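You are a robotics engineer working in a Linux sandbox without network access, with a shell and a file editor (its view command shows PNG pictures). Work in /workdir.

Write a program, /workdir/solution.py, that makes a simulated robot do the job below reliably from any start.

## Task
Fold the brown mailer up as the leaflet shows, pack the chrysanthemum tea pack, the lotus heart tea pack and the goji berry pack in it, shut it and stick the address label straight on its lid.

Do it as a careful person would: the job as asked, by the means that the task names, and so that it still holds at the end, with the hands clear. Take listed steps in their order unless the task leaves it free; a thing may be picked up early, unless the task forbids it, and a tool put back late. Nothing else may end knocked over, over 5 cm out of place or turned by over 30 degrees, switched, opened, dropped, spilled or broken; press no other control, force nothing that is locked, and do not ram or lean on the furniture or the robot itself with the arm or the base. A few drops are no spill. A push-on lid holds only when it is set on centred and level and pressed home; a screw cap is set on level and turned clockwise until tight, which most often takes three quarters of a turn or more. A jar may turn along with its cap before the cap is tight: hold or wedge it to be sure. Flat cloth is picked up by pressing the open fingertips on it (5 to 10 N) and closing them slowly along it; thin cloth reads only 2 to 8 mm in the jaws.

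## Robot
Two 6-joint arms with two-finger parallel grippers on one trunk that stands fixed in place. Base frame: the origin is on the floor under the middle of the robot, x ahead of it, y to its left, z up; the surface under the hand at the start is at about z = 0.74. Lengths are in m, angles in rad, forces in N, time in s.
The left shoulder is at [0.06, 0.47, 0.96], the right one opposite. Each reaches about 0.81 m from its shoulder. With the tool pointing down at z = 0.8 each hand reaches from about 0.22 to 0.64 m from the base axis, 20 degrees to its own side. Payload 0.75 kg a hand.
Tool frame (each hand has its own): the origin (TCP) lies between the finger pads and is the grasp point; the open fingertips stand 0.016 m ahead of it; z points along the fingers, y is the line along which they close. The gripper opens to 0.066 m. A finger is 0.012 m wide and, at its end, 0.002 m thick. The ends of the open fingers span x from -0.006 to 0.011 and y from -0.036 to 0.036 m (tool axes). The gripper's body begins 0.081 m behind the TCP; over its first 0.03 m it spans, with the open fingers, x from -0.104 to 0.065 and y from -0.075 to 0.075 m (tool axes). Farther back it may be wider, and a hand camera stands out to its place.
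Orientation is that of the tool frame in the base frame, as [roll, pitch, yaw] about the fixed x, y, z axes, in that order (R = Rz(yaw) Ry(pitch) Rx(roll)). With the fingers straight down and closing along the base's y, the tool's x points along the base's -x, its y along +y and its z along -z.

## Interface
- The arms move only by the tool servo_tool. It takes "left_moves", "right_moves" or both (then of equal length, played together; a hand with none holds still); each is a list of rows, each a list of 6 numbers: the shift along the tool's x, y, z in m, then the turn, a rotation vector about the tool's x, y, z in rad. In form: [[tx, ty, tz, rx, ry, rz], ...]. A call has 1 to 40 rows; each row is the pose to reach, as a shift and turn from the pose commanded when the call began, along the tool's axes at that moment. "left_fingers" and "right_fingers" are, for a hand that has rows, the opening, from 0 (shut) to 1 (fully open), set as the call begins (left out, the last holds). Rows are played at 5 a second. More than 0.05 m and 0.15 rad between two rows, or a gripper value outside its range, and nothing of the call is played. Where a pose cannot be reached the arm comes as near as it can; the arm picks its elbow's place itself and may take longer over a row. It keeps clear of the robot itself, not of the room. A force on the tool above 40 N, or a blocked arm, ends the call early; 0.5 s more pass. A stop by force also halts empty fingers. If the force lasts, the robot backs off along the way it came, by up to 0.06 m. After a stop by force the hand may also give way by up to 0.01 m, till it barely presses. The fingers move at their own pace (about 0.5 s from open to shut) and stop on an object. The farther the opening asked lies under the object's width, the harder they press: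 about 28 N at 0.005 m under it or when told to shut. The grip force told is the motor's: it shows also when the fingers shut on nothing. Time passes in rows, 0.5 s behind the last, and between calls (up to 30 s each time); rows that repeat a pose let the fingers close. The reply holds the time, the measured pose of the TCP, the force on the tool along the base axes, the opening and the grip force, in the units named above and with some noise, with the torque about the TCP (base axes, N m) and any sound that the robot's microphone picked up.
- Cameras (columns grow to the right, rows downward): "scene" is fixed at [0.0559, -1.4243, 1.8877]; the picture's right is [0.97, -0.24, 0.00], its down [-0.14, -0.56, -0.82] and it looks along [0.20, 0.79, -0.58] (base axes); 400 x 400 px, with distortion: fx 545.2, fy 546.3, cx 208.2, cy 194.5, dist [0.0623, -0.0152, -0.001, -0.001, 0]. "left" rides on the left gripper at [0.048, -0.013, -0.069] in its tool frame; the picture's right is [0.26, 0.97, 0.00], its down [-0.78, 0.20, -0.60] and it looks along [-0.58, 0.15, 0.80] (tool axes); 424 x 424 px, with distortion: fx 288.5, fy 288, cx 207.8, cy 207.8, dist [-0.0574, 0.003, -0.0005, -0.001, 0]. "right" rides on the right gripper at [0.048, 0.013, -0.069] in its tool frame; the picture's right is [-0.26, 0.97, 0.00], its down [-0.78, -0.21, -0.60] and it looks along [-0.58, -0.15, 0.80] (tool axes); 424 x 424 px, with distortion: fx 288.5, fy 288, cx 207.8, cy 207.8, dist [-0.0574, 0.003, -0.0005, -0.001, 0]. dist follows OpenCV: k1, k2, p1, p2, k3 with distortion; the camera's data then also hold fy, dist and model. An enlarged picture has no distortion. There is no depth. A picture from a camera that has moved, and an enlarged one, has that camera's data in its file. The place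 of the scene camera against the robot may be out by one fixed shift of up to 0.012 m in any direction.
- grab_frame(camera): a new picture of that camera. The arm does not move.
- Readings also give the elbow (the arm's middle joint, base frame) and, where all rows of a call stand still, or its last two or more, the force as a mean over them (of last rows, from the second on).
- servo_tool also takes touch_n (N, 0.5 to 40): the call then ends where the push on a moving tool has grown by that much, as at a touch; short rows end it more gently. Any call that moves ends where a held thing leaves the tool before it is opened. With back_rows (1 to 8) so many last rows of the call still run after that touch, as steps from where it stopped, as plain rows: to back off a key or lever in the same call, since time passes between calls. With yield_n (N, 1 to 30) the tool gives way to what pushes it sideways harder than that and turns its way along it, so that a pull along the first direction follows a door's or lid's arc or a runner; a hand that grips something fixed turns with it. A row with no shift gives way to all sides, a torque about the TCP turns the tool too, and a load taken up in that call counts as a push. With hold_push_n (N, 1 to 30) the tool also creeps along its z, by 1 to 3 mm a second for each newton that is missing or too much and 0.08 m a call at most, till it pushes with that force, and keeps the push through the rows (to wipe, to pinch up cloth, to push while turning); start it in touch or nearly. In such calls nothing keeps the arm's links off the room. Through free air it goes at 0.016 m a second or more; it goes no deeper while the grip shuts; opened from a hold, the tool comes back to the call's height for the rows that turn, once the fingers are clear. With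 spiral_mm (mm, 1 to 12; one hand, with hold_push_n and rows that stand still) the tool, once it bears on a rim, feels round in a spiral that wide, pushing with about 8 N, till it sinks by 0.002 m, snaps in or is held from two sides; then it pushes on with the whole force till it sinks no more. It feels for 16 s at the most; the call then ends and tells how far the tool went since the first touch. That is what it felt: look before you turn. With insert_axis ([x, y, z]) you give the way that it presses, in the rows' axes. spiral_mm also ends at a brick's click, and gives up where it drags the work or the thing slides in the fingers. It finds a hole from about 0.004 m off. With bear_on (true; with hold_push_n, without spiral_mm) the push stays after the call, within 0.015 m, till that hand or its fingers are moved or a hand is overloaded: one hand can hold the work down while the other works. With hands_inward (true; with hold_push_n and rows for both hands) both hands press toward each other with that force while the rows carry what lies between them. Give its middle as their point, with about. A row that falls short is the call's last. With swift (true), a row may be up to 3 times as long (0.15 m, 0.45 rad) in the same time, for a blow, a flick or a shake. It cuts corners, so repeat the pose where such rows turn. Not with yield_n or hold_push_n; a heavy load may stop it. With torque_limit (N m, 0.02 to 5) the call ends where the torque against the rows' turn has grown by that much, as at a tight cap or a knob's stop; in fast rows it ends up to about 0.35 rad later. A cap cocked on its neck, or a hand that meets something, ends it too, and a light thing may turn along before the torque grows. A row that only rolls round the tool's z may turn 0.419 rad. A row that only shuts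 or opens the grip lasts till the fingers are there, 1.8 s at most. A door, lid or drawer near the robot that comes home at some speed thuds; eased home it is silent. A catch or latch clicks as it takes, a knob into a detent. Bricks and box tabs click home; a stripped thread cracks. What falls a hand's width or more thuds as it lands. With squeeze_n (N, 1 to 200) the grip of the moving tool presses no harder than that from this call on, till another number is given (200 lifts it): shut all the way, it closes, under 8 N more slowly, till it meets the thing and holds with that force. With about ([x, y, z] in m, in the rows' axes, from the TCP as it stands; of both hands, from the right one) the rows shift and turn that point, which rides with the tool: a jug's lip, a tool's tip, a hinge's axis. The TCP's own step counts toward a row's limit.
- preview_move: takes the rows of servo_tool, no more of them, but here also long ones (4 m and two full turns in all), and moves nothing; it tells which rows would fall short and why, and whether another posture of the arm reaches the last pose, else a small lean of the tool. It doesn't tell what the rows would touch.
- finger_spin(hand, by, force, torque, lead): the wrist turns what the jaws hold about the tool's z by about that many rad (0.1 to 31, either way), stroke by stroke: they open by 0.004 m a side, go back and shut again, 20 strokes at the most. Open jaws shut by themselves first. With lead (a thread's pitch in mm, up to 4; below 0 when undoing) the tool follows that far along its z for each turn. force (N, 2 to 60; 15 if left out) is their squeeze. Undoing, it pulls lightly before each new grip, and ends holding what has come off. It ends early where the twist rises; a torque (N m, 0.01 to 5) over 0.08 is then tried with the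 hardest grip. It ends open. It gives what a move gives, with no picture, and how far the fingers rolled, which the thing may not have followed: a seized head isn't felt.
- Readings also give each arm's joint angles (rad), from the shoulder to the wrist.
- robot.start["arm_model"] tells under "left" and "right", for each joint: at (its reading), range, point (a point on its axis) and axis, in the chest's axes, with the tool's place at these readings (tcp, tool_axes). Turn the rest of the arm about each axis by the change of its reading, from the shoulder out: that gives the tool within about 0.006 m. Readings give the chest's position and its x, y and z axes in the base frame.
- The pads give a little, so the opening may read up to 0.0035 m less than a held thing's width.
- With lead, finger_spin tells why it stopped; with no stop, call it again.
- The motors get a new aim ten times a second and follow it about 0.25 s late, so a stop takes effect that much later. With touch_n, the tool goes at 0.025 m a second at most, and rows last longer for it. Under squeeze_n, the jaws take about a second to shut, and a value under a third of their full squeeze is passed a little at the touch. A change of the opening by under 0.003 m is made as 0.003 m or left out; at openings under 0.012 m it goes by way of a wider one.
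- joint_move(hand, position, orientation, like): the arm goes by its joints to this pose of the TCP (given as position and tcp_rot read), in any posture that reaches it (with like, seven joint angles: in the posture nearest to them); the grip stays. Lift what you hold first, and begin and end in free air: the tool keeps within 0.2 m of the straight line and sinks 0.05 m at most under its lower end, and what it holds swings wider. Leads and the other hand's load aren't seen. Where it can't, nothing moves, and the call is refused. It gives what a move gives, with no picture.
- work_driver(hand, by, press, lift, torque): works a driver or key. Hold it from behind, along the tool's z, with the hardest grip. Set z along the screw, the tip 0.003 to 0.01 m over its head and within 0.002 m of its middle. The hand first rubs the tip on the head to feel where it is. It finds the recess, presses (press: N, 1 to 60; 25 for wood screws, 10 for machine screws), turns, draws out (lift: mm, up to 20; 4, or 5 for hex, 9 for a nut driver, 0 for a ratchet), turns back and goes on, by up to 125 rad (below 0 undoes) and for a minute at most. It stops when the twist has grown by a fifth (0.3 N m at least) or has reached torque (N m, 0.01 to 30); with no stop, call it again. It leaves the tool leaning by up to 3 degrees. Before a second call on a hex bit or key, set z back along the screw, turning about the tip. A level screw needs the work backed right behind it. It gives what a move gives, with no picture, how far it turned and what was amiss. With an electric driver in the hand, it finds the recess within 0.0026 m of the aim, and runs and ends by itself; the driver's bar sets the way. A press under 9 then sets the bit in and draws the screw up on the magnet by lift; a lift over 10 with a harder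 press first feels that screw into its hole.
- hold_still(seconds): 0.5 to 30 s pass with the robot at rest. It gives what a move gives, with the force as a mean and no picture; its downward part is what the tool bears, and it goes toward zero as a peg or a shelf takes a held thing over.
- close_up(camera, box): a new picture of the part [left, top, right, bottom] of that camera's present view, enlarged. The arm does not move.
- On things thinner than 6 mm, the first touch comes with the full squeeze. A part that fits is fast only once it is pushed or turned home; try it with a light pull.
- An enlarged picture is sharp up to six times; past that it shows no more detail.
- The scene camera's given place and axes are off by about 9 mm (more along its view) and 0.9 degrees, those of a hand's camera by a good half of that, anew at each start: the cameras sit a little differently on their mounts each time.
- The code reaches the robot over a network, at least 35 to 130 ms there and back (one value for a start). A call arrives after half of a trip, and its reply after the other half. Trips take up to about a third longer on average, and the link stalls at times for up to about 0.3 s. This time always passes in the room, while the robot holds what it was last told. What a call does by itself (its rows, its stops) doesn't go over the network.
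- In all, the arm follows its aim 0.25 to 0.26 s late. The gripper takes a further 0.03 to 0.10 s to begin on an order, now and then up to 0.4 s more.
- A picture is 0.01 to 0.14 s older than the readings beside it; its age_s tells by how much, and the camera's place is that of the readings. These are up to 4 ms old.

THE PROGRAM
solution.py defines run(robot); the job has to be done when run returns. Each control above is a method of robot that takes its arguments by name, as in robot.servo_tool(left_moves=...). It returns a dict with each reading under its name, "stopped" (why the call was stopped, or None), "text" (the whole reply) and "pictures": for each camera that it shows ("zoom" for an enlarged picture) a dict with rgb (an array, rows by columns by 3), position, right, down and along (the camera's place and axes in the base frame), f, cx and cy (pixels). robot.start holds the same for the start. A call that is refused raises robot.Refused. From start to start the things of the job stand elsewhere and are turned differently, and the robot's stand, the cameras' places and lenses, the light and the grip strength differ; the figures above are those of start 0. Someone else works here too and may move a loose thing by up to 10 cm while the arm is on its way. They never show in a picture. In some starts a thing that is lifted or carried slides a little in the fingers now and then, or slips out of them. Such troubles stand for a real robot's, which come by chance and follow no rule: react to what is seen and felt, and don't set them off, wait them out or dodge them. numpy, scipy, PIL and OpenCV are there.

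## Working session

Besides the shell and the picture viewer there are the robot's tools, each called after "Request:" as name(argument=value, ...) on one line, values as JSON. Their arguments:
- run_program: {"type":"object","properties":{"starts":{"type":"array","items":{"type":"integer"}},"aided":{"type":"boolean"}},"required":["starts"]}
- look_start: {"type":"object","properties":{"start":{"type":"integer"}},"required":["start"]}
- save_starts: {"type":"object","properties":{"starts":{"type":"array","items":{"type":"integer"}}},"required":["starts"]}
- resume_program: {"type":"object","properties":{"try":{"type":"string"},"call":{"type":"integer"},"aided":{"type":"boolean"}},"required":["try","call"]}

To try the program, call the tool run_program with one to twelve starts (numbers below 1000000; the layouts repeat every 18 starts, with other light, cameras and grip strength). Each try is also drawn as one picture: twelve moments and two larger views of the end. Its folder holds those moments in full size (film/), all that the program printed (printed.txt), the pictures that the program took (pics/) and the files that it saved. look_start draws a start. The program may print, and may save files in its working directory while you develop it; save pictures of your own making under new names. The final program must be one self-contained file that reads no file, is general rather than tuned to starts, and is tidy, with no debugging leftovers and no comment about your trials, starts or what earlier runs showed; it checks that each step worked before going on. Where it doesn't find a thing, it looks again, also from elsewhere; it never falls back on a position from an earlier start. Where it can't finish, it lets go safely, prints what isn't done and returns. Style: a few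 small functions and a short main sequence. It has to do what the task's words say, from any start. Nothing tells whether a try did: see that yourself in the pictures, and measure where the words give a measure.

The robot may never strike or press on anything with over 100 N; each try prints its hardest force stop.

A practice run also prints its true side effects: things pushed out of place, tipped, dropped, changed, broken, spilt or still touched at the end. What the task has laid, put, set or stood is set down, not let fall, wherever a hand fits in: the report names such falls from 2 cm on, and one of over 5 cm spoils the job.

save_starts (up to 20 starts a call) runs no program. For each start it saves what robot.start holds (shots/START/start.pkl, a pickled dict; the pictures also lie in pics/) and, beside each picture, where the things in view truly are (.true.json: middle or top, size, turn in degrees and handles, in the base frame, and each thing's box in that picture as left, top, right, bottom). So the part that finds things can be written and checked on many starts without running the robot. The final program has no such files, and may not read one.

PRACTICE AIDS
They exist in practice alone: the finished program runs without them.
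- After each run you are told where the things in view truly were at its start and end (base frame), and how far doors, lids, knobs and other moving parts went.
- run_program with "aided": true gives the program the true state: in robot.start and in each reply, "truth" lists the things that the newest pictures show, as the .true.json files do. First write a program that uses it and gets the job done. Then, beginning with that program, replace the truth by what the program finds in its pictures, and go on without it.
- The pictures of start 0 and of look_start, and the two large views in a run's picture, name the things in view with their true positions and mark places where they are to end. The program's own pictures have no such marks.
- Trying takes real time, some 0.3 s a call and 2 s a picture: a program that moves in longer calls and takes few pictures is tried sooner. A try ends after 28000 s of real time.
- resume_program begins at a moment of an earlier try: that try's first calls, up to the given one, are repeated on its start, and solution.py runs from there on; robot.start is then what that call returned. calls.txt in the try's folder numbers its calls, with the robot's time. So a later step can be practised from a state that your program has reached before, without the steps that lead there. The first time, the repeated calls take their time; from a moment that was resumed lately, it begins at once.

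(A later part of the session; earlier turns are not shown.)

```bash
cd /workdir && cat src/e_fold*
```

```text
# ---------------------------------------------------------------- holding, sliding and trying again
# Moves at the mailer are written for the left hand and the left side; Arm.at mirrors them for the right.

def back_off(rig):
    """Lets go and draws both hands back along their fingers and up."""
    for arm in rig.arms:
        arm.holding = False
        for _ in range(2):
            with contextlib.suppress(Trouble):
                arm.go(arm.goal(), arm.goal(), opening=arm.opening() + 10, squeeze_n=200)
                if arm.goal()[2, 3] < TABLE + 0.19:
                    arm.go(arm.goal() @ pose(origin=-0.06 * UP))
                    arm.rise(max(0.02, TABLE + 0.15 - arm.goal()[2, 3]))
                break


def achieve(box, what, action, check, tries=3):
    """Does the action, which is told how often it was done before, until the check passes."""
    for attempt in range(tries):
        try:
            action(attempt)
        except Trouble as trouble:
            print(f'{what}: {trouble}')
            back_off(box.rig)
        if check():
            return
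    raise Trouble(f'could not {what}')


def creases_within(box, limits, *arms):
    """Looks at the named creases and tells whether each lies within its limits. limits: name -> (guesses, low, high)."""
    box.look(*arms, guesses={name: guesses for name, (guesses, _, _) in limits.items()})
    return all(low <= box[name] <= high for name, (_, low, high) in limits.items())


def hold_down(box, arm, place, lean_u, lean_v, azimuth, force, opening=0):
    """Holds the mailer down with the fingertips, unless the hand does so already."""
    def holds():
        return arm.push.any() and norm(arm.at(box.place, place, lean_u, lean_v, azimuth)[:2, 3] - arm.actual()[:2, 3]) < 0.014

    if holds():
        return
    if arm.push.any():
        arm.rise(0.06)
    goal = arm.at(box.place, place, lean_u, lean_v, azimuth)
    outward = lean_v * (place[2] > 20)
    arm.fly(shifted(goal, arm.way_in(box.place, [-0.1, outward, 1]) * (0.11 - place[2] / 1000)), opening=opening)
    arm.touch_down(goal, force)
    box.look(arm.other)
    if not holds():
        raise Trouble('the mailer has moved')


def tipped_back(place, angle):
    """The mailer's frame when it is tipped up about its back crease."""
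    return place @ pose(origin=0.06 * U) @ pose(turn(V, radians(angle))) @ pose(origin=-0.06 * U)


def leave(box, arm):
    arm.rise()
    box.park(arm)


def slide(box, goal):
    """Slides the blank over the table with a fingertip on each side flap."""
    rig, start = box.rig, box.place
    u, v = (35, 150) if box['back'] < 15 else (0, 170)

    def tip(arm, place, z):
        return arm.at(place, [u, v, z], 0.1, 0.1, 180)

    rig.fly({arm: [tip(arm, start, 110)] for arm in rig.arms}, opening=0)
    for arm in rig.arms:
        arm.touch_down(tip(arm, start, 3), 13)
    lags = {arm: arm.miss() for arm in rig.arms}
    pulls = {arm: arm.push + 3 * unit(tip(arm, goal, 5)[:3, 3] - tip(arm, start, 5)[:3, 3]) for arm in rig.arms}
    rig.go({arm: [(tip(arm, place, 5), pulls[arm]) for place in between(start, goal, 0.005, 0.03)] for arm in rig.arms})
    box.place = goal
    for _ in range(3):
        rig.go({arm: [(arm.goal(), arm.push + 700 * (arm.miss() - lags[arm]) * [1, 1, 0])] for arm in rig.arms})
    rig.go({arm: [tip(arm, goal, 12), tip(arm, goal, 110)] for arm in rig.arms})


def move_blank(box, x, y):
    """Brings the blank, square to the robot, to this place."""
    def there():
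        return norm(box.look()[:2, 3] - [x, y]) < 0.012 and abs(yaw_of(box.place)) < 4

    if not there():
        achieve(box, 'slide the blank into place', lambda _: slide(box, on_table(x, y)), there, 5)


# ---------------------------------------------------------------- front and back walls

FRONT_HOLD = ([30, 20, 3], 0, 0.55, -90)


def prise(box, arm, crease, edge, out, lean, azimuth, opening, force, top, step):
    """One stroke that lifts a flat panel: the outer finger presses on its cut edge and goes up along its arc.

    edge(angle) is the point of the edge, out the way out from it. A first stroke may leave only a slight bend, but
    that lets the finger go deeper on the next.
    """
    point = np.array([0.008, np.sign(out[0]) * opening / 2000, TIP[2]])
    start = max(0, box[crease])
    sink = -np.clip(edge(start)[2], 0, 12) * (np.r_[lean, 1] + 0.1 * out)
    rim, shift = edge(start) + sink, np.zeros(3)

    def finger(place):
        return arm.at(box.place, place + shift, *lean, azimuth, point)

    def load(angle):
        share = np.interp(angle, [30, 60, 80], [1, 0.5, 0.2])
        return arm.way_in(box.place @ pose(turn(crease_line(crease)[1], radians(angle))), 2 * UP - force * share * out)

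    inward = arm.way_in(box.place, -out)
    arm.fly(finger(edge(start) + 8 * out + [0, 90, 100]), opening=opening)
    arm.go(finger(edge(start) + 8 * out + 40 * UP), finger(rim + 7 * out + 8 * UP))
    arm.trim()
    for _ in range(2):
        arm.go(finger(rim + 5 * out), (finger(rim + 5 * out), -2 * UP), (finger(rim), -2 * UP),
               (finger(rim), force * inward - 2 * UP), step=0.003)
        short = 1000 * arm.miss() @ inward
        if abs(short) < 1 or shift.any():
            break
        shift = np.clip(short, -4, 4) * out
    arm.go(*[(finger(edge(angle) + sink), load(angle)) for angle in np.linspace(start, top, int(top / 8))[1:]], step=step)
    box.rig.wait(2)
    clear = edge(min(top, 70))
    arm.go(finger(clear + sink), finger(clear + 20 * UP), finger(edge(0) + 8 * out + (clear[2] + 20) * UP))


def lift_lid(box, arm, x, y):
    """Raises the back wall with the lid far enough for a finger to get behind it."""
    def stroke(attempt):
        if not arm.other.push.any():
            move_blank(box, x, y)
        hold_down(box, arm.other, [-45, 15, 3], 0.05, 0.6, 90, 20)
        prise(box, arm, 'back', lambda angle: spot({'back': angle, 'lid': box['lid']}, 'lid', 226.5, 102.5),
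              heading(20.2), (0.114, 0.415), 105.7, 50, (7.5, 7.5, 9, 6.5)[attempt % 4], 98, 0.015)
        arm.go(shifted(arm.goal(), arm.way_in(box.place, [-0.05, 0.12, 0])))

    box.know({'back': 0, 'lid': 0}, 4)
    limits = {'back': (range(0, 64, 4), 36, 90), 'lid': ((0, 6), -20, 30)}
    achieve(box, 'lift the lid', stroke, lambda: creases_within(box, limits, arm), 8)
    leave(box, arm.other)


def overfold_front(box, arm, top):
    """Reaches under the raised front wall and folds it well past upright, so that it springs back to upright."""
    point, start = np.array([0.008, 0, TIP[2]]), box['front']

    def behind_edge(angle, depth, clear=0):
        return arm.at(box.place, spot({'front': angle}, 'front', -124, 40) - depth * np.array([0.22, 0.45, 1]) - clear * U, 0, 0.45, 0, point)

    def on_face(angle, radius):
        return arm.at(box.place, spot({'front': angle}, 'front', -59 - radius, 35), -0.25, 0.35, 0, point)

    def normal(angle):
        return (box.place @ folded({'front': angle})['front'])[:3, 2]

    arm.fly(behind_edge(start, -40, 12), opening=0)
    arm.go(behind_edge(start, 20, 6))
    arm.go(*[(behind_edge(angle, np.interp(angle, [start, 100], [20, 10])), 4 * normal(angle)) for angle in np.linspace(start, 100, 6)],
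           *[(on_face(angle, 55), force * normal(angle)) for angle, force in ((120, 5), (top - 8, 6), (top, 8))], step=0.008)
    arm.crease(normal(top))
    arm.go(on_face(130, 55), on_face(110, 60), on_face(90, 70), on_face(90, 110))


def lift_front(box, arm, goal):
    """One hand tips the blank by its raised lid. The other takes the front wall, bends it up and sets the blank at the goal."""
    tipper, start, tilt = arm.other, box.place, box['back'] - 2

    def on_lid(angle, z=3):
        return tipper.at(start, spot({'back': angle}, 'back', 139, 35, z), -0.15, 0.45, -90)

    def jaws(place, tilt, slope, radius):
        wall = tipped_back(place, tilt) @ folded({'front': slope - tilt})['front']
        return shifted(tool_at(wall, [-59 - radius, 25 * arm.side, 1.5], [1, -0.25 * arm.side, 0], arm.side * V), 0.003 * UP)

    slope = max(62, tilt + box['front'] + 10)
    tipper.fly(shifted(on_lid(tilt), 0.07 * UP), opening=0)
    tipper.go(on_lid(tilt, 15), *[on_lid(angle) for angle in np.linspace(tilt, 3, 4)], step=0.012)
    arm.fly(jaws(start, tilt, slope, 100), opening=FULL_OPENING)
    arm.go(jaws(start, tilt, slope, 25))
    arm.grip(0, 4, squeeze_n=200)
    tipper.go(shifted(on_lid(3), 0.02 * UP), tipper.at(start, [85, 120, 130], 0, 0.5, -90))
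    arm.go(*[jaws(place, *key, 25) for place, key in zip(between(start, goal, 1, 4, 5), np.linspace([tilt, slope], [0, 100], 6)[1:])], step=0.012)
    box.place = goal
    box.rig.wait(2)
    arm.go(jaws(goal, 0, 85, 25))
    tipper.touch_down(tipper.at(goal, *FRONT_HOLD), 27)
    arm.grip(FULL_OPENING)
    arm.rise(0.07)


def fold_front(box, arm, x, y):
    def lift(_):
        if arm.other.push.any():
            leave(box, arm.other)
        lift_front(box, arm, on_table(x, y))

    def overfold(attempt):
        hold_down(box, arm.other, *FRONT_HOLD, 27)
        overfold_front(box, arm, 145 + 3 * attempt)
        box.know({'front': 82, 'left front ear': -12, 'right front ear': -12}, 6)

    achieve(box, 'lift the front wall', lift, lambda: creases_within(box, {'front': (range(0, 74, 4), 30, 95)}, arm))
    achieve(box, 'fold the front wall', overfold, lambda: creases_within(box, {'front': (range(24, 104, 4), 70, 110)}, arm))
    leave(box, arm.other)


def overfold_back(box, arm, top):
    """Reaches under the lid's wing and folds the back wall well past upright."""
    def under_wing(depth, clear):
        edge = spot({'back': box['back'], 'lid': box['lid']}, 'lid', 226.5 + clear, 102.5)
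        return arm.at(box.place, edge - depth * np.array([0, 0.55, 1]), 0, 0.55, -90)

    def behind(angle, radius, v, z, lean_u, lean_v):
        return arm.at(box.place, spot({'back': angle}, 'back', 59 + radius, v, z), lean_u, lean_v, -90)

    def normal(angle):
        return (box.place @ folded({'back': angle})['back'])[:3, 2]

    keys = [(60, 150, 108, -14, 0.3, 0.55), (80, 150, 105, -8, 0.7, 0.55), (95, 150, 98, -2, 0.85, 0.55), (110, 130, 80, -1, 0.85, 0.5),
            (125, 100, 55, -1, 0.7, 0.4), (136, 70, 30, -1, 0.5, 0.3), (top, 57, 20, -1, 0.3, 0.3)]
    arm.fly(arm.at(box.place, [80, 230, 230], 0, 0.55, -90), under_wing(-30, 14), opening=0)
    arm.go(under_wing(0, 18), under_wing(25, 22), under_wing(25, 10))
    arm.go(*[(behind(*key), normal(key[0]) * (500 if key[0] > 140 else 300) / key[1]) for key in keys if key[0] > box['back']], step=0.012)
    arm.crease(normal(top))
    arm.go(*[behind(*key) for key in ((140, 55, 20, -1, 0.3, 0.3), (125, 55, 50, -1, 0.7, 0.4), (100, 60, 80, -3, 0.85, 0.55),
                                      (80, 90, 150, -20, 0.7, 0.7), (80, 150, 220, -20, 0.5, 0.7))])


def fold_back(box, arm, x, y):
    def fold(attempt):
        move_blank(box, x, y)
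        hold_down(box, arm.other, [0, 190, 3], 0, 0.45, -90, 27, FULL_OPENING)
        overfold_back(box, arm, 150 + 2 * attempt)
        box.know({'left back ear': -15, 'right back ear': -15}, 6)
        arm.other.rise()

    achieve(box, 'fold the back wall', fold, lambda: creases_within(box, {'back': (range(30, 104, 4), 72, 110), 'lid': ((-5, 5), -30, 30)}))


# ---------------------------------------------------------------- ears and side walls

def on_front_wall(box, arm, z):
    return arm.at(box.place, [-59, 40, z], 0, 0.45, -90)


def clamp(box, arm):
    """Takes the front wall between the jaws and presses the mailer down by it, unless the hand does so already."""
    if not arm.push.any():
        lean = spot({'front': box['front']}, 'front', -124, 0)[0] + 59
        arm.fly(shifted(on_front_wall(box, arm, 110), lean / 1000 * U), opening=24)
        arm.go(shifted(on_front_wall(box, arm, 62), lean / 1000 * U), on_front_wall(box, arm, 35))
        arm.grip(0, 4, squeeze_n=200)
        arm.go((arm.goal(), -4 * UP))
        arm.bear(15)
        box.know({'front': 90}, 3)
        box.look(arm.other)


def unclamp(box, arm):
    arm.go(arm.goal())
    arm.grip(20)
    leave(box, arm)


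def fold_front_ear(box, arm, top):
    """Pushes the ear in from behind, then takes ear and wall between the jaws to crease it."""
    wall, start = box['front'], min(0, box[f'{arm.name} front ear']) - 15

    def finger(angle, length, height, z, y, lean_u):
        place = spot({'front': wall, 'left front ear': angle}, 'left front ear', -59 - height, 95 + length, z)
        return arm.at(box.place, place, lean_u, 0.22, -90, TIP + y / 1000 * V)

    def on_wall(height, opening):
        return arm.at(box.place, spot({'front': wall}, 'front', -59 - height, 62), 0, 0.22, -90, TIP + opening / 2000 * V)

    arm.fly(finger(start, 44, 130, -2, 22, -0.12), opening=44)
    arm.go(finger(start, 44, 24, -2, 22, -0.12))
    arm.go(*[finger(*key, 22, -0.12) for key in ((0, 44, 24, -2), (30, 42, 22, -3), (60, 40, 24, -5), (100, 40, 28, -5))], step=0.01)
    box.rig.wait(2)
    arm.go(finger(70, 44, 40, -5, 22, -0.12), finger(50, 48, 90, -5, 22, -0.12))
    arm.go(finger(22, 44, 90, -3, -33, 0), finger(22, 44, 38, -3, -33, 0), opening=FULL_OPENING)
    arm.go(*[finger(*key, -33, 0) for key in ((60, 42, 38, -5), (90, 40, 38, -5), (130, 40, 38, -4))], step=0.01)
    gap = 40 * np.sin(radians(top)) + 3
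    arm.go(*[on_wall(38, gap)] * 3, opening=gap)
    box.rig.wait(4)
    arm.go(on_wall(38, 44), on_wall(110, 44), opening=FULL_OPENING)


def fold_back_ear(box, arm, top):
    """Pushes the ear in from behind, low down, with the hand leaning far out."""
    wall, start = box['back'], min(0, box[f'{arm.name} back ear']) - 25
    away = arm.way_in(box.place, [0, 0.04, 0.06])

    def finger(angle, length, height):
        place = spot({'back': wall, 'left back ear': angle}, 'left back ear', 59 + height, 95 + length, -4)
        return arm.at(box.place, place, np.interp(angle, [-25, 30, 90, 155], [0.05, -0.05, -0.15, -0.45]),
                      np.interp(angle, [30, 90], [1.45, 1.1]), np.interp(angle, [60, 155], [0, 20]))

    arm.fly(shifted(finger(start, 46, 32), away + 0.06 * UP), opening=0)
    arm.go(shifted(finger(start, 46, 32), away), finger(start, 52, 50))
    arm.trim()
    arm.go(finger(start, 47, 34))
    arm.go(*[finger(*key) for key in ((0, 46, 34), (30, 44, 32), (60, 42, 32), (90, 42, 34), (120, 42, 36), (top, 42, 38))], step=0.01)
    arm.crease(arm.way_in(box.place, folded({'back': wall, 'left back ear': top})['left back ear'][:3, 2]), 6)
    last = finger(70, 48, 60)
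    arm.go(finger(120, 42, 40), finger(90, 42, 44), last, shifted(last, away + [-0.04, 0, 0.03]))


def right_back_wall(box, arm, top):
    """Takes the tuck flap by its side edge and sets the back wall upright by it."""
    def jaws(angle, v=62):
        flap = box.place @ folded({**box.angles, 'back': angle})['tuck']
        return tool_at(flap, [275, arm.side * v, 1.5], [-0.3, -arm.side, 0], -U)

    arm.fly(jaws(box['back'], 170), opening=FULL_OPENING)
    arm.go(jaws(box['back']))
    arm.grip(8, 2)
    arm.go(*[jaws(angle) for angle in np.linspace(box['back'], top, 4)[1:]], step=0.015)
    box.rig.wait(2)
    arm.go(jaws(90), jaws(88), jaws(88, 170), opening=FULL_OPENING)


def fold_ears(box, arm):
    def step(what, move, tops, limits):
        def action(attempt):
            clamp(box, arm.other)
            move(box, arm, tops[attempt])

        achieve(box, what, action, lambda: creases_within(box, limits, arm), len(tops))

    front, back = f'{arm.name} front ear', f'{arm.name} back ear'
    ear, wall = range(-30, 110, 5), range(55, 100, 5)
    step(f'fold the {front}', fold_front_ear, (152, 156, 160), {front: (ear, 72, 125)})
    box.know({front: box[front]}, 4)
    step(f'fold the {back}', fold_back_ear, (158, 163, 168), {back: (ear, 68, 125), 'back': (wall, 40, 110)})
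    box.know({back: box[back]}, 4)


def on_side_flap(outer, curl, radius, z):
    return spot({'left outer': outer, 'left top': curl / 2, 'left inner': curl / 2}, 'left inner', -5, 170.2 + radius, z)


def lift_side(box, arm):
    """The other hand tips the mailer back, so that a finger gets under the side flap and can bend it up."""
    holder, held, push = arm.other, arm.other.goal(), arm.other.push

    def finger(place):
        return arm.at(box.place, place, 0, 0.45, 180, TIP + 0.025 * V)

    def tipped(angle):
        return tipped_back(box.place, angle) @ inv(box.place) @ held

    arm.fly(finger([-20, 243, 130]), opening=50)
    holder.go(*[tipped(angle) for angle in np.linspace(0, 30, 5)])
    arm.go(finger([-20, 243, 60]), finger([-20, 240, 38]), finger([-20, 215, 28]))
    box.rig.go({holder: [tipped(angle) for angle in np.linspace(30, 0, 5)] + [(held, push)],
                arm: [finger(place) for place in np.linspace([-20, 215, 28], [-20, 204, 42], 6)]})
    arm.go(*[finger(on_side_flap(angle, 15, 40, -3)) for angle in np.linspace(30, 90, 6)], step=0.015)
    box.rig.wait(3)
    arm.go(finger(on_side_flap(70, 10, 42, -3)), finger(on_side_flap(50, 10, 45, -3)), finger([-5, 200, 150]))


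def roll_side(box, arm):
    """Wraps the flap over the ears with the outer finger, pinches the double wall and slides down till its tabs click."""
    start, curl = box[f'{arm.name} outer'], box[f'{arm.name} top'] + box[f'{arm.name} inner']

    def finger(place, opening=FULL_OPENING, lean_v=0.):
        return arm.at(box.place, place, -0.17, lean_v, 0, TIP + (opening / 2 + 1) / 1000 * V)

    def pinch(z):
        return arm.at(box.place, [-5, 95, z], -0.17, 0, 0)

    edge = on_side_flap(start, curl, 63, 0)
    arm.fly(finger(edge + [0, 18, 50], 20, 0.15), opening=20)
    arm.go(finger(edge + [0, 18, -24], 20, 0.15))
    arm.go(*[finger(on_side_flap(angle, curl, 63, 0) + [0, 6, -22], 20, 0.15) for angle in np.linspace(start, 80, 4)], step=0.012)
    arm.go(finger(on_side_flap(90, curl, 63, 0) + [0, 6, -22], lean_v=0.15))
    arm.grip(FULL_OPENING, 2)
    for angle, z in ((30, -8), (60, -5), (90, -1)):
        arm.go(finger(on_side_flap(90, angle, 43, z), lean_v=0.1), step=0.012)
    for angle, radius in ((115, 48), (135, 54), (155, 58)):
        place = on_side_flap(90, angle, radius, -1)
        arm.go(*[finger(place, 104 - place[1])] * 2, step=0.012, opening=104 - place[1])
    box.rig.clicks = 0
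    for z in (18, 24, 30):
        arm.go(*[pinch(z)] * 7, opening=0, squeeze_n=15)
        for force in (6, 12, 18):
            if box.rig.clicks < 2:
                arm.go(*[(pinch(z - force / 2), -force * UP)] * 2, step=0.004)
        if box.rig.clicks >= 2:
            break
        arm.go(*[pinch(z - 9)] * 4, pinch(z + 6), squeeze_n=3)
    arm.go(pinch(z - 9), pinch(z - 9), pinch(90), opening=26, squeeze_n=200)


def seat_side(box, arm):
    """Presses the top of the double wall home."""
    arm.go(*[arm.at(box.place, [0, 91, 90], -0.17, 0, 0)] * 3, opening=0)
    arm.touch_down(arm.at(box.place, [0, 91, 67], -0.17, 0, 0), 21)
    arm.rise(0.06)


def fold_side(box, arm):
    """Folds one side's ears in and rolls its double wall over them."""
    outer, top, inner = (f'{arm.name} {panel}' for panel in ('outer', 'top', 'inner'))

    def lift(_):
        clamp(box, arm.other)
        lift_side(box, arm)
        box.know({top: 3, inner: 3}, 5)

    def nudge(attempt):
        clamp(box, arm.other)
        right_back_wall(box, arm, 94 + 3 * attempt)

    def roll(_):
        clamp(box, arm.other)
        roll_side(box, arm)
        seat_side(box, arm)

    def locked():
        box.look(arm, guesses={outer: range(30, 91, 10), top: range(0, 91, 15), inner: range(10, 91, 20)})
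        return box[outer] > 82 and box[top] + box[inner] > 165

    fold_ears(box, arm)
    achieve(box, f'lift the {arm.name} side', lift, lambda: creases_within(box, {outer: (range(0, 75, 5), 24, 90), 'back': (range(55, 100, 5), 40, 110)}, arm))
    if box['back'] < 86:
        achieve(box, 'set the back wall upright', nudge, lambda: creases_within(box, {'back': (range(55, 100, 5), 86, 100)}, arm))
    achieve(box, f'roll the {arm.name} side in', roll, locked)
    box.know({outer: 90, top: 92, inner: 87, f'{arm.name} front ear': 90, f'{arm.name} back ear': 90}, 0.3)
    box.know({'front': 90}, 0.5)
    box.know({'back': 89}, 2)


def carry_box(box, arm, y):
    """Draws the mailer to this y with the hand that clamps its front wall, unless it lies near enough."""
    x = 0.33 - 0.06 * y

    def there():
        return norm(box.place[:2, 3] - [x, y]) < 0.015 and abs(yaw_of(box.place)) < 6

    def carry(_):
        clamp(box, arm)
        push, goal = arm.push, on_table(x, y)
        held = goal @ inv(box.place) @ arm.goal()
        arm.go(shifted(arm.goal(), 0.002 * UP), shifted(held, 0.002 * UP), (held, push), step=0.008)
        box.place = goal
        box.look(arm.other)

    if not there():
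        achieve(box, 'draw the mailer into place', carry, there)


# ---------------------------------------------------------------- wings, tuck flap and shutting

def fold_wing(box, arm, top):
    """Wraps the wing round with the outer finger, from the side, and creases it between the jaws."""
    lid = box.place @ folded(box.angles)['lid']

    def finger(angle, length, z, opening=FULL_OPENING):
        place = spot({'left wing': angle}, 'left wing', 179, 87 + length, z)
        return tool_at(lid, place * [1, arm.side, 1], [-0.3, -arm.side, 0], -U, TIP - arm.side * (opening / 2 + 1) / 1000 * V)

    arm.fly(finger(-10, 140, -10), opening=FULL_OPENING)
    arm.go(finger(-10, 80, -20), finger(-10, 32, -12))
    arm.go(*[finger(*key) for key in ((0, 32, -4), (30, 36, 0), (60, 42, 2), (90, 42, 2), (120, 42, 0))], step=0.01)
    for angle, opening in ((135, 42), (top, 22 + (157 - top) * 0.7)):
        arm.go(*[finger(angle, 42, -2, opening)] * 3, step=0.01, opening=opening)
    box.rig.wait(4)
    arm.go(*[finger(130, 46, -2, 60)] * 2, finger(100, 50, -4), finger(60, 70, -10), finger(30, 110, -10), opening=FULL_OPENING)


def fold_wings(box):
    for arm in box.rig.arms:
        def fold(attempt):
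            hold_down(box, arm.other, [-15, 8, 3], -0.15, 0.12, -90, 22)
            fold_wing(box, arm, 157 + 4 * attempt)

        wing = f'{arm.name} wing'
        achieve(box, f'fold the {wing}', fold, lambda: creases_within(box, {wing: (range(0, 115, 5), 87, 115)}, arm))
        box.know({wing: box[wing]}, 2)
        leave(box, arm.other)


def fold_tuck(box, arm, top):
    """Takes the tuck flap by its side edge and turns it over."""
    def jaws(angle, v=62):
        flap = box.place @ folded({**box.angles, 'tuck': angle})['tuck']
        return tool_at(flap, [284.7, arm.side * v, 1.5], [-0.3, -arm.side, 0], U)

    start = box['tuck']
    arm.fly(jaws(start, 130), opening=36)
    arm.go(jaws(start))
    arm.grip(0, squeeze_n=200)
    arm.go(*[jaws(angle) for angle in np.linspace(start, top, 9)[1:]])
    box.rig.wait(3)
    arm.go(jaws(top - 15), jaws(top - 30))
    arm.go(jaws(top - 30), jaws(top - 30), jaws(top - 30, 160), opening=36)


def push_lid(box, arm):
    """Pushes the lid forward far enough for it to stay leaning over the box."""
    def finger(angle, z):
        return arm.at(box.place, spot({'back': 90, 'lid': angle}, 'lid', 219, 10, z), np.interp(angle, [0, 60], [0.5, 0.1]), 0.55, -90)

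    arm.fly(arm.at(box.place, [60, 180, 220], 0.2, 0.55, -90), shifted(finger(0, -30), arm.way_in(box.place, [0, 0.1, 0.02])), opening=0)
    arm.go(finger(0, -20))
    arm.go(*[finger(angle, -1) for angle in (0, 15, 30, 45, 57)], step=0.012)
    box.rig.wait(3)
    arm.go(finger(40, -5), finger(25, -15), arm.at(box.place, [13, 0, 190], 0, 0.3, -90))


def tuck_in(box, arm):
    """Comes down with open jaws astride the lid's front crease: one finger steers the flap, the other lowers the lid."""
    def jaws(u, z):
        return arm.at(box.place, [u + 33, 0, z], 0, 0.3, -90)

    forward = box.place[:3, 0]
    arm.go(jaws(-54, 185), opening=FULL_OPENING)
    arm.go(*[(jaws(u, z), push * forward) for u, z, push in ((-56, 150, 0), (-61, 120, 0), (-55, 102, 2), (-42, 95, 5), (-44, 85, 4),
                                                             (-49, 78, 2), (-70, 78, 0), (-95, 74, 0), (-97, 67, 0))], step=0.008)
    arm.bear(15)
    box.rig.wait(5)
    arm.rise(0.06)


def shut(box):
    arm, holder = box.rig.arms

    def hold():
        hold_down(box, holder, [10, 95, 68], 0, 0.9, -90, 23)

    def fold(attempt):
        hold()
        fold_tuck(box, arm, 100 + 8 * attempt)

    def close(_):
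        hold()
        push_lid(box, arm)
        tuck_in(box, arm)
        holder.rise(0.06)

    achieve(box, 'fold the tuck flap', fold, lambda: creases_within(box, {'tuck': (range(0, 90, 5), 45, 90)}, arm))
    achieve(box, 'shut the lid', close, lambda: creases_within(box, {'lid': (range(20, 95, 5), 86, 100), 'tuck': ((55, 70, 88), 0, 120)}))
```

```bash
cd /workdir && cat src/f_main* dev/h.py
```

```text
# ---------------------------------------------------------------- packs and label

def level(height, x, y):
    return shifted(on_table(x, y), height / 1000 * UP)


def views_over(arm, places):
    """Pictures straight down from over these places on the arm's own side."""
    views = []
    for x, y, z in places:
        arm.fly(arm.at(on_table(0, 0), [x, y, z], 0.25, 0, 180), opening=FULL_OPENING)
        arm.rig.wait(0.5)
        views.append(View(arm))
    return views


def survey_packs(rig, names):
    """The frames on the tops of these packs."""
    views = []
    for places in ([(380, 310, 230), (380, 490, 230)], [(300, 250, 200), (300, 560, 200), (450, 400, 200)]):
        views += views_over(rig.left, places)
        packs = {name: find_pack(views, name, level(BOARD_HEIGHT + PACK_HEIGHT, 0.45, 0.4), 270) for name in names}
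        if all(top is not None for top in packs.values()):
            return packs
    raise Trouble('not all tea packs were found')


def survey_label(rig):
    """The frame of the label on its feeder."""
    views = []
    for places in ([(330, 290, 240), (330, 430, 240)], [(260, 230, 220), (260, 500, 220), (420, 380, 220)]):
        views += views_over(rig.right, places)
        label = find_label(views, level(FEEDER_HEIGHT, 0.36, -0.36), 200)
        if label is not None:
            label = find_label(views_over(rig.right, [(1000 * label[0, 3] - 10, -1000 * label[1, 3], 150)]), label, 20)
        if label is not None:
            return label
    raise Trouble('the label was not found')


def free_lane(packs, label):
    """The least and the greatest y at which the squared blank clears the label feeder and the tea board."""
    board = np.vstack([apply(top, outline_points([(-77, -50), (-77, 50), (77, 50), (77, -50)], 10)[0]) for top in packs.values()])
    feeder = apply(label, [[u, v, 0] for u in (-0.011, 0.1) for v in (-0.06, 0.06)])
    return feeder[:, 1].max() + 0.237, min(y - np.interp(x, [0.43, 0.45], [0.237, 0.15]) for x, y, _ in board)


def over_pack(frame, u, v, z):
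    """The hand over a pack that lies along u, a little off its middle so that it clears the upright lid."""
    return tool_at(frame, [u - 11, v, z], [0.22, 0, -1], U)


def pick_pack(arm, name, top):
    """Takes a pack from above. It is looked at again on the way down, as it may be moved meanwhile."""
    for _ in range(6):
        top = max((top, top @ pose(turn(UP, np.pi))), key=lambda top: min(arm.ease_of(over_pack(top, 0, 0, z)) for z in (-10, 75)))
        arm.fly(over_pack(top, 0, 0, 75), opening=FULL_OPENING, squeeze_n=200)
        for z in (None, 18):
            if z:
                arm.go(over_pack(top, 0, 0, z))
                arm.trim()
            arm.rig.wait(0.5)
            seen, top = top, find_pack([View(arm)], name, top, 25 if z else 110)
            if top is None or norm(top[:3, 3] - seen[:3, 3]) > (0.004 if z else 0.012) or abs(yaw_of(inv(seen) @ top)) > (5 if z else 20):
                break
        else:
            arm.go(over_pack(top, 0, 0, -10))
            arm.grip(0, 6, squeeze_n=9)
            if 39 < arm.opening() < 50:
                arm.holding = True
                return arm.go(over_pack(top, 0, 0, 0), over_pack(top, 0, 0, 85))
            arm.grip(FULL_OPENING, squeeze_n=200)
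        arm.go(over_pack(seen, 0, 0, 75))
        top = survey_packs(arm.rig, [name])[name] if top is None else top
    raise Trouble(f'the {name} pack could not be gripped')


def place_pack(box, arm, v):
    """Carries the pack in front of the wing into the box and sets it on the floor."""
    def hand(u, z, v=v):
        return over_pack(box.place, u, v, z)

    arm.fly(hand(-55, 105, 230))
    arm.go(hand(-55, 100), hand(0, 85), hand(4, 35))
    arm.trim()
    arm.go(hand(4, 10), step=0.008)
    arm.holding = False
    arm.grip(51, squeeze_n=200)
    arm.go(hand(4, 70), hand(-10, 115))


def spread_packs(box, arm):
    """Opens the jaws between the first two packs to make room for the third."""
    arm.go(over_pack(box.place, -5, 0, 80), over_pack(box.place, 15, 0, 35), opening=0)
    arm.trim()
    arm.go(over_pack(box.place, 15, 0, 9))
    for opening in (30, 48):
        arm.grip(opening, 1)
    arm.go(over_pack(box.place, 15, 0, 70), over_pack(box.place, -10, 0, 115))


def in_box(box, name):
    """Looks down into the box. Gives the place (mm) of the pack, or None if it doesn't lie there."""
    arm, views = box.rig.left, []
    arm.go(over_pack(box.place, -55, 1000 * apply(inv(box.place), arm.goal()[:3, 3])[1], 130), opening=FULL_OPENING, squeeze_n=200)
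    for v in (25, -25):
        arm.go(over_pack(box.place, -45, v, 130))
        box.rig.wait(0.5)
        views.append(View(arm))
    top = find_pack(views, name, box.place @ pose(origin=(CARD + PACK_HEIGHT / 1000) * UP), 65)
    return None if top is None else apply(inv(box.place), top[:3, 3]) * 1000


def pack_teas(box, packs):
    """Lays the packs side by side in the box."""
    arm = box.rig.left
    box.look()
    for name, v in zip(packs, (-31, 31, 0)):
        def put(attempt):
            pick_pack(arm, name, survey_packs(box.rig, [name])[name] if attempt else packs[name])
            place_pack(box, arm, v)

        arm.fly(over_pack(box.place, -55, 230, 120))
        achieve(box, f'pack the {name} pack', put, lambda: in_box(box, name) is not None)
        if v > 0:
            spread_packs(box, arm)
        arm.go(over_pack(box.place, -55, 0, 125), over_pack(box.place, -55, 230, 120))


def label_grip(frame, u, v, z, dip):
    """The right hand pinching the label from its side, with the fingertips on a place of the label's frame."""
    return tool_at(frame, [u, v, z], heading(90, dip), heading(180))


def take_label(rig):
    """Comes down with the jaws astride the edge of the label's free end, pinches it and lifts it off."""
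    arm, label = rig.right, survey_label(rig)
    arm.fly(label_grip(label, -36, -25, 110, 52), opening=42)
    arm.go(label_grip(label, -36, -25, 30, 52))
    arm.trim()
    arm.go(label_grip(label, -36, -25, 2, 52), label_grip(label, -36, -8, 3, 25))
    arm.trim()
    arm.grip(0, 4, squeeze_n=200)
    arm.go(label_grip(label, -33, -8, 20, 25), label_grip(label, -20, -8, 80, 25), step=0.008)


def lay_label(box):
    """Sets the label's far end on the lid, holds it there with the left hand, draws the right out and presses it on."""
    presser, arm = box.rig.arms
    grip = label_grip(np.eye(4), -36, -8, 0, 0)

    def held(place, pitch, roll):
        axes = turn(V, radians(pitch)) @ turn(U, -radians(roll))
        return box.place @ pose(axes, np.array(place) / 1000 - axes @ [-0.036, -0.008, 0])

    def dab(u):
        presser.touch_down(presser.at(box.place, [u, -9, 67], 0, 0.5, -90), 9)

    arm.go(held([-25, -120, 150], 0, 10) @ grip, held([-25, -17, 120], -5, 5) @ grip, held([-25, -17, 101], -5, 5) @ grip)
    arm.trim()
    box.rig.wait(0.5)
    expected = arm.actual() @ inv(grip) @ pose(turn(V, radians(5)), [0, 0, -0.003])
    label, contrast = search([View(presser)], lambda view: np.log(view.balanced()[2] + 20), (62, label_pattern), expected, 15, 24)
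    if contrast < 0.15:
        raise Trouble('the label is not in the hand')
    grip = inv(label) @ expected @ grip
    presser.fly(presser.at(box.place, [30, 20, 140], 0, 0.5, -90), opening=0)
    arm.go(held([-25, -17, 108], 22, 5) @ grip, held([-25, -17, 99], 22, 5) @ grip, step=0.005)
    dab(30)
    arm.go(held([-30, -17, 84], 12, 14) @ grip, step=0.005)
    arm.grip(8)
    arm.go(*[held(place, 12, 18) @ grip for place in ([-30, -30, 84], [-31, -45, 82], [-31, -65, 80], [-33, -110, 100])], step=0.005)
    arm.rise(0.06)
    for u in (10, -10, -32):
        presser.rise(0.014)
        dab(u)
    presser.rise(0.06)


def stick_label(box):
    def stick(_):
        take_label(box.rig)
        lay_label(box)

    def stuck():
        box.park()
        views = box.views(box.rig.arms, False)
        label, contrast = search(views, lambda view: np.log(view.balanced()[2] + 20), (62, label_pattern),
                                 box.place @ pose(origin=[0, -0.009, 0.066]), 25, 24)
        return contrast > 0.15 and abs(yaw_of(inv(box.place) @ label)) < 10

    achieve(box, 'stick the label on', stick, stuck, 2)


# ---------------------------------------------------------------- the job

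def fold_mailer(box, low, high):
    """Folds the walls and wings up. low and high bound the y at which the flat blank may lie."""
    left, right = box.rig.arms
    x, y = box.place[0, 3], max(low + 0.018, min(-0.015, high - 0.02))
    near = left if y > 0.02 else right
    lift_lid(box, near, np.clip(x, 0.305, 0.32), y)
    fold_front(box, right, 0.338, y)
    fold_back(box, right, 0.33 - 0.3 * max(0, y), y)
    carry_box(box, right, y)
    fold_side(box, left)
    unclamp(box, right)
    carry_box(box, left, np.clip(low + 0.075, -0.005, 0.15))
    fold_side(box, right)
    carry_box(box, left, max(-0.005, low - 0.008))
    unclamp(box, left)
    fold_wings(box)


def run(robot):
    rig = Rig(robot)
    left_to_do = ['fold the mailer', 'pack the teas', 'shut the lid', 'stick the label on']
    try:
        box = calibrate(rig)
        packs = survey_packs(rig, PACKS)
        lane = free_lane(packs, survey_label(rig))
        for step in (lambda: fold_mailer(box, *lane), lambda: pack_teas(box, packs), lambda: shut(box), lambda: stick_label(box)):
            step()
            left_to_do.pop(0)
    except Trouble as trouble:
        back_off(rig)
        print(f'Stopped: {trouble}. Not done: {", ".join(left_to_do)}.')


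# ======== development harness (appended to the program) ========
import pickle, os, glob, traceback, inspect, time, builtins
np.set_printoptions(precision=1, suppress=True, linewidth=250)
class D:
    f = open('log.txt', 'w'); n = 0; truth = {}; stamp = {}; fix = np.eye(4); done = {}; count = {}; target = None; path = []; rig = None; box = None
    trace = open('trace.txt', 'w'); fmax = 0; looks = []
def say(*a): builtins.print(*a, file=D.f, flush=True)
def print(*a): say('!!', f'#{D.n}', *a)
def short(n): return ''.join(w[0] for w in n.split()).upper() if ' ' in n else n
TN = {'front wall': 'front', 'back wall': 'back', 'lid': 'lid', 'tuck flap': 'tuck'}
for a_ in ('left', 'right'): TN.update({f'{a_} {k}': f'{a_} {v}' for k, v in {'front ear': 'front ear', 'back ear': 'back ear', 'outer wall': 'outer', 'wall top': 'top', 'inner wall': 'inner', 'lid wing': 'wing'}.items()})
def true_box():
    m = D.truth.get('brown mailer'); return m and D.fix @ on_table(*m['centre'][:2], m['yaw'] + 90)
def true_angles(since): return {TN[n[13:]]: t['now'] for n, t in D.truth.items() if 'now' in t and n[13:] in TN and D.stamp[n] >= since}
def rel(a, b): t = to_twist(inv(a) @ b); return f'[{t[0]*1000:.0f} {t[1]*1000:.0f} {degrees(t[5]):.0f}]'
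def true_frame(name):
    for n, t in D.truth.items():
        if n.startswith(name): return D.fix @ pose(turn(UP, radians(t['yaw'])), t['centre'])
_call = Rig.call
def call(s, name, **k):
    if D.target: return s.reply
    D.rig = s; D.n += 1; r = _call(s, name, **k)
    for t in r.get('truth') or []: D.truth[t['name']] = t; D.stamp[t['name']] = D.n
    if 'left_position' in r and D.box is not None:
        who = [x.function for x in inspect.stack(0)[1:9] if x.function not in ('play', 'go', 'fly', '<lambda>', 'wrapped', 'skipping')][:2]; o = ''
        for a in s.arms:
            if f'{a.name}_moves' in k or name == 'hold_still' and a.push.any():
                o += f" {a.name[0]}{(apply(inv(D.box.place) @ a.actual(), TIP)*1000).round().astype(int)} F{a.reading('ft_force').round().astype(int)} w{a.opening():.0f}"
        if o:
            b = true_box(); an = true_angles(D.n); old = getattr(D, 'an', {}); D.an = {**old, **an}; m = D.truth.get('brown mailer')
            if b is not None and D.stamp['brown mailer'] == D.n: o += ' box' + rel(D.box.place, b) + (f" tilt{m['tilt']:.0f}" if m['tilt'] else '')
            builtins.print(' '.join(f"{D.n} {'<'.join(who)}{o} {' '.join(f'{short(n)}={v:.0f}' for n, v in an.items() if abs(v - old.get(n, 0)) > 1.5)} {r.get('heard') or ''} {r.get('stopped') or ''}".split()), file=D.trace, flush=True)
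        D.fmax = max(D.fmax, *[norm(a.reading('ft_force')) for a in s.arms])
    return r
Rig.call = call
def skipping(f):
    def skipping(s, *a, **k): return (s.place if isinstance(s, Mailer) else None) if D.target else f(s, *a, **k)
    return skipping
for c_, n_ in ((Rig, 'go'), (Rig, 'fly'), (Rig, 'play'), (Arm, 'bear'), (Arm, 'trim'), (Arm, 'crease')): setattr(c_, n_, skipping(getattr(c_, n_)))
def freeze(v): return dict(arm=v.arm.name, camera=v.camera, lens=v.lens, rgb=v.rgb.astype(np.uint8), clear=v.clear.astype(bool), colours=[getattr(v.arm, k, None) for k in ('grey', 'brown', 'gain')], joints=v.joints)
_fit = Mailer.fit
def fit(s, views, *a, **k):
    D.views = views; r = _fit(s, views, *a, **k); D.quality = r[0]; return r
Mailer.fit = fit
_look = Mailer.look
def look(s, *arms, **k):
    if D.target: return s.place
    before = dict(place=s.place, angles=dict(s.angles), play=dict(s.play), guesses=k.get('guesses', {})); t0 = time.process_time()
    try: return _look(s, *arms, **k)
    finally:
        since = D.n - len(D.views) + 1; b = true_box(); T = true_angles(since)
        pickle.dump(dict(before, views=[freeze(v) for v in D.views], true=(b, T), fit=(s.place, s.angles), what=D.path[-1:]), open(f'look_{D.n:04d}.pkl', 'wb'))
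        o = ' '.join(f"{short(n)}={v:.0f}" + (f'/{T[n]:.0f}' if n in T else '') for n, v in s.angles.items() if n in before['guesses'] or abs(v - T.get(n, v)) > 7)
        say(f"  #{D.n} q{D.quality:.2f} mv{rel(before['place'], s.place)} err{rel(b, s.place) if b is not None else ''} {o} F{D.fmax:.0f}" + (f' cpu{time.process_time()-t0:.0f}' if time.process_time() - t0 > 6 else '')); D.fmax = 0
Mailer.look = look
def state():
    return dict(arms=[{k: v for k, v in a.__dict__.items() if k not in ('rig', 'other')} for a in D.rig.arms], box=D.box and {k: v for k, v in D.box.__dict__.items() if k != 'rig'}, fix=D.fix, n=D.n, done=D.done, truth=D.truth, stamp=D.stamp, clock=D.rig.reply['clock'], pos=D.rig.reply['left_position'] + D.rig.reply['right_position'])
def restore(rig):
    S = copy.deepcopy(D.saved); D.rig = rig
    for a, d in zip(rig.arms, S['arms']): a.__dict__.update(d)
    if D.box is None: D.box = Mailer(rig, None)
    D.box.__dict__.update(S['box']); D.fix, D.n, D.truth, D.stamp = S['fix'], S['n'], S['truth'], S['stamp']
def stage(name):
    f = globals()[name]
    def wrapped(*a, **k):
        label = a[1] if name == 'achieve' else name
        if name == 'achieve' and D.path and D.path[-1][0].startswith('*'): return f(*a, **k)
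        key = tuple(D.path) + (label,); D.count[key] = D.count.get(key, 0) + 1; D.path.append(('*' * (name == 'achieve') + label, D.count[key])); here = tuple(D.path)
        try:
            if D.target:
                if name == 'calibrate': restore(a[0]); return D.box
                if here == D.target: D.target = None; restore(D.rig)
                elif here != D.target[:len(here)]: return D.done.get(here)
            if not D.target and D.box is not None and not any(p[0].startswith('*') for p in D.path[:-1]):
                if D.last != D.n: D.rig.wait(0.5); D.last = D.n; pickle.dump(dict(state(), path=here), open(f'mark_{D.n:04d}.pkl', 'wb'))
                say(f"{'.' * (len(D.path) - 1)}{label} @{D.n} t{D.rig.reply['clock']:.0f}")
                if label == STOP: raise Trouble('dev stop')
            r = f(*a, **k)
            if name == 'calibrate':
                D.box = r; b = true_box()
                if b is not None: D.fix = r.place @ inv(b); say('cal', rel(b, r.place), 'at', r.place[:2, 3] * 1000, round(yaw_of(r.place)), *[(x.offsets * 1000).round().astype(int) for x in D.rig.arms])
                return r
            if name == 'survey_packs': say('  packs', *[rel(true_frame(n), t) for n, t in r.items() if true_frame(n) is not None])
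            if name == 'survey_label' and true_frame('address') is not None: say('  label', r is not None and rel(true_frame('address') @ pose(turn(UP, np.pi / 2)), r))
            D.done[here] = r; return r
        finally: D.path.pop()
    globals()[name] = wrapped
D.last = -1; STOP = None
for n_ in 'calibrate survey_packs survey_label move_blank lift_lid fold_front fold_back fold_side unclamp carry_box fold_wings pack_teas shut stick_label achieve'.split():
    if n_ in globals(): stage(n_)
def keep_views(name):
    f = globals()[name]
    def wrapped(views, *a):
        r = f(views, *a); pickle.dump(dict(views=[freeze(v) for v in views], args=a, result=r, truth=D.truth, fix=D.fix), open(f'{name}_{D.n:04d}.pkl', 'wb')); return r
    globals()[name] = wrapped
for n_ in ('find_pack', 'find_label'): keep_views(n_)
_run = run
def run(robot):
    if robot.start['clock'] > 0:
        for p in sorted(glob.glob('/workdir/runs/*_start%s/mark_*.pkl' % os.getcwd().split('start')[-1].split('_')[0]), reverse=True):
            S = pickle.load(open(p, 'rb'))
            if 'path' in S and abs(S['clock'] - robot.start['clock']) < 0.3 and norm(np.array(S['pos']) - np.array(list(robot.start['left_position']) + list(robot.start['right_position']))) < 0.004:
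                D.saved, D.target, D.done = S, S['path'], S['done']; D.last = S['n']; say('resume', p[14:], S['path'][-1]); break
        else: return say('no mark')
    try: _run(robot)
    except Exception: say(traceback.format_exc())
    say('end t', D.rig.reply['clock'], 'calls', D.n)
```

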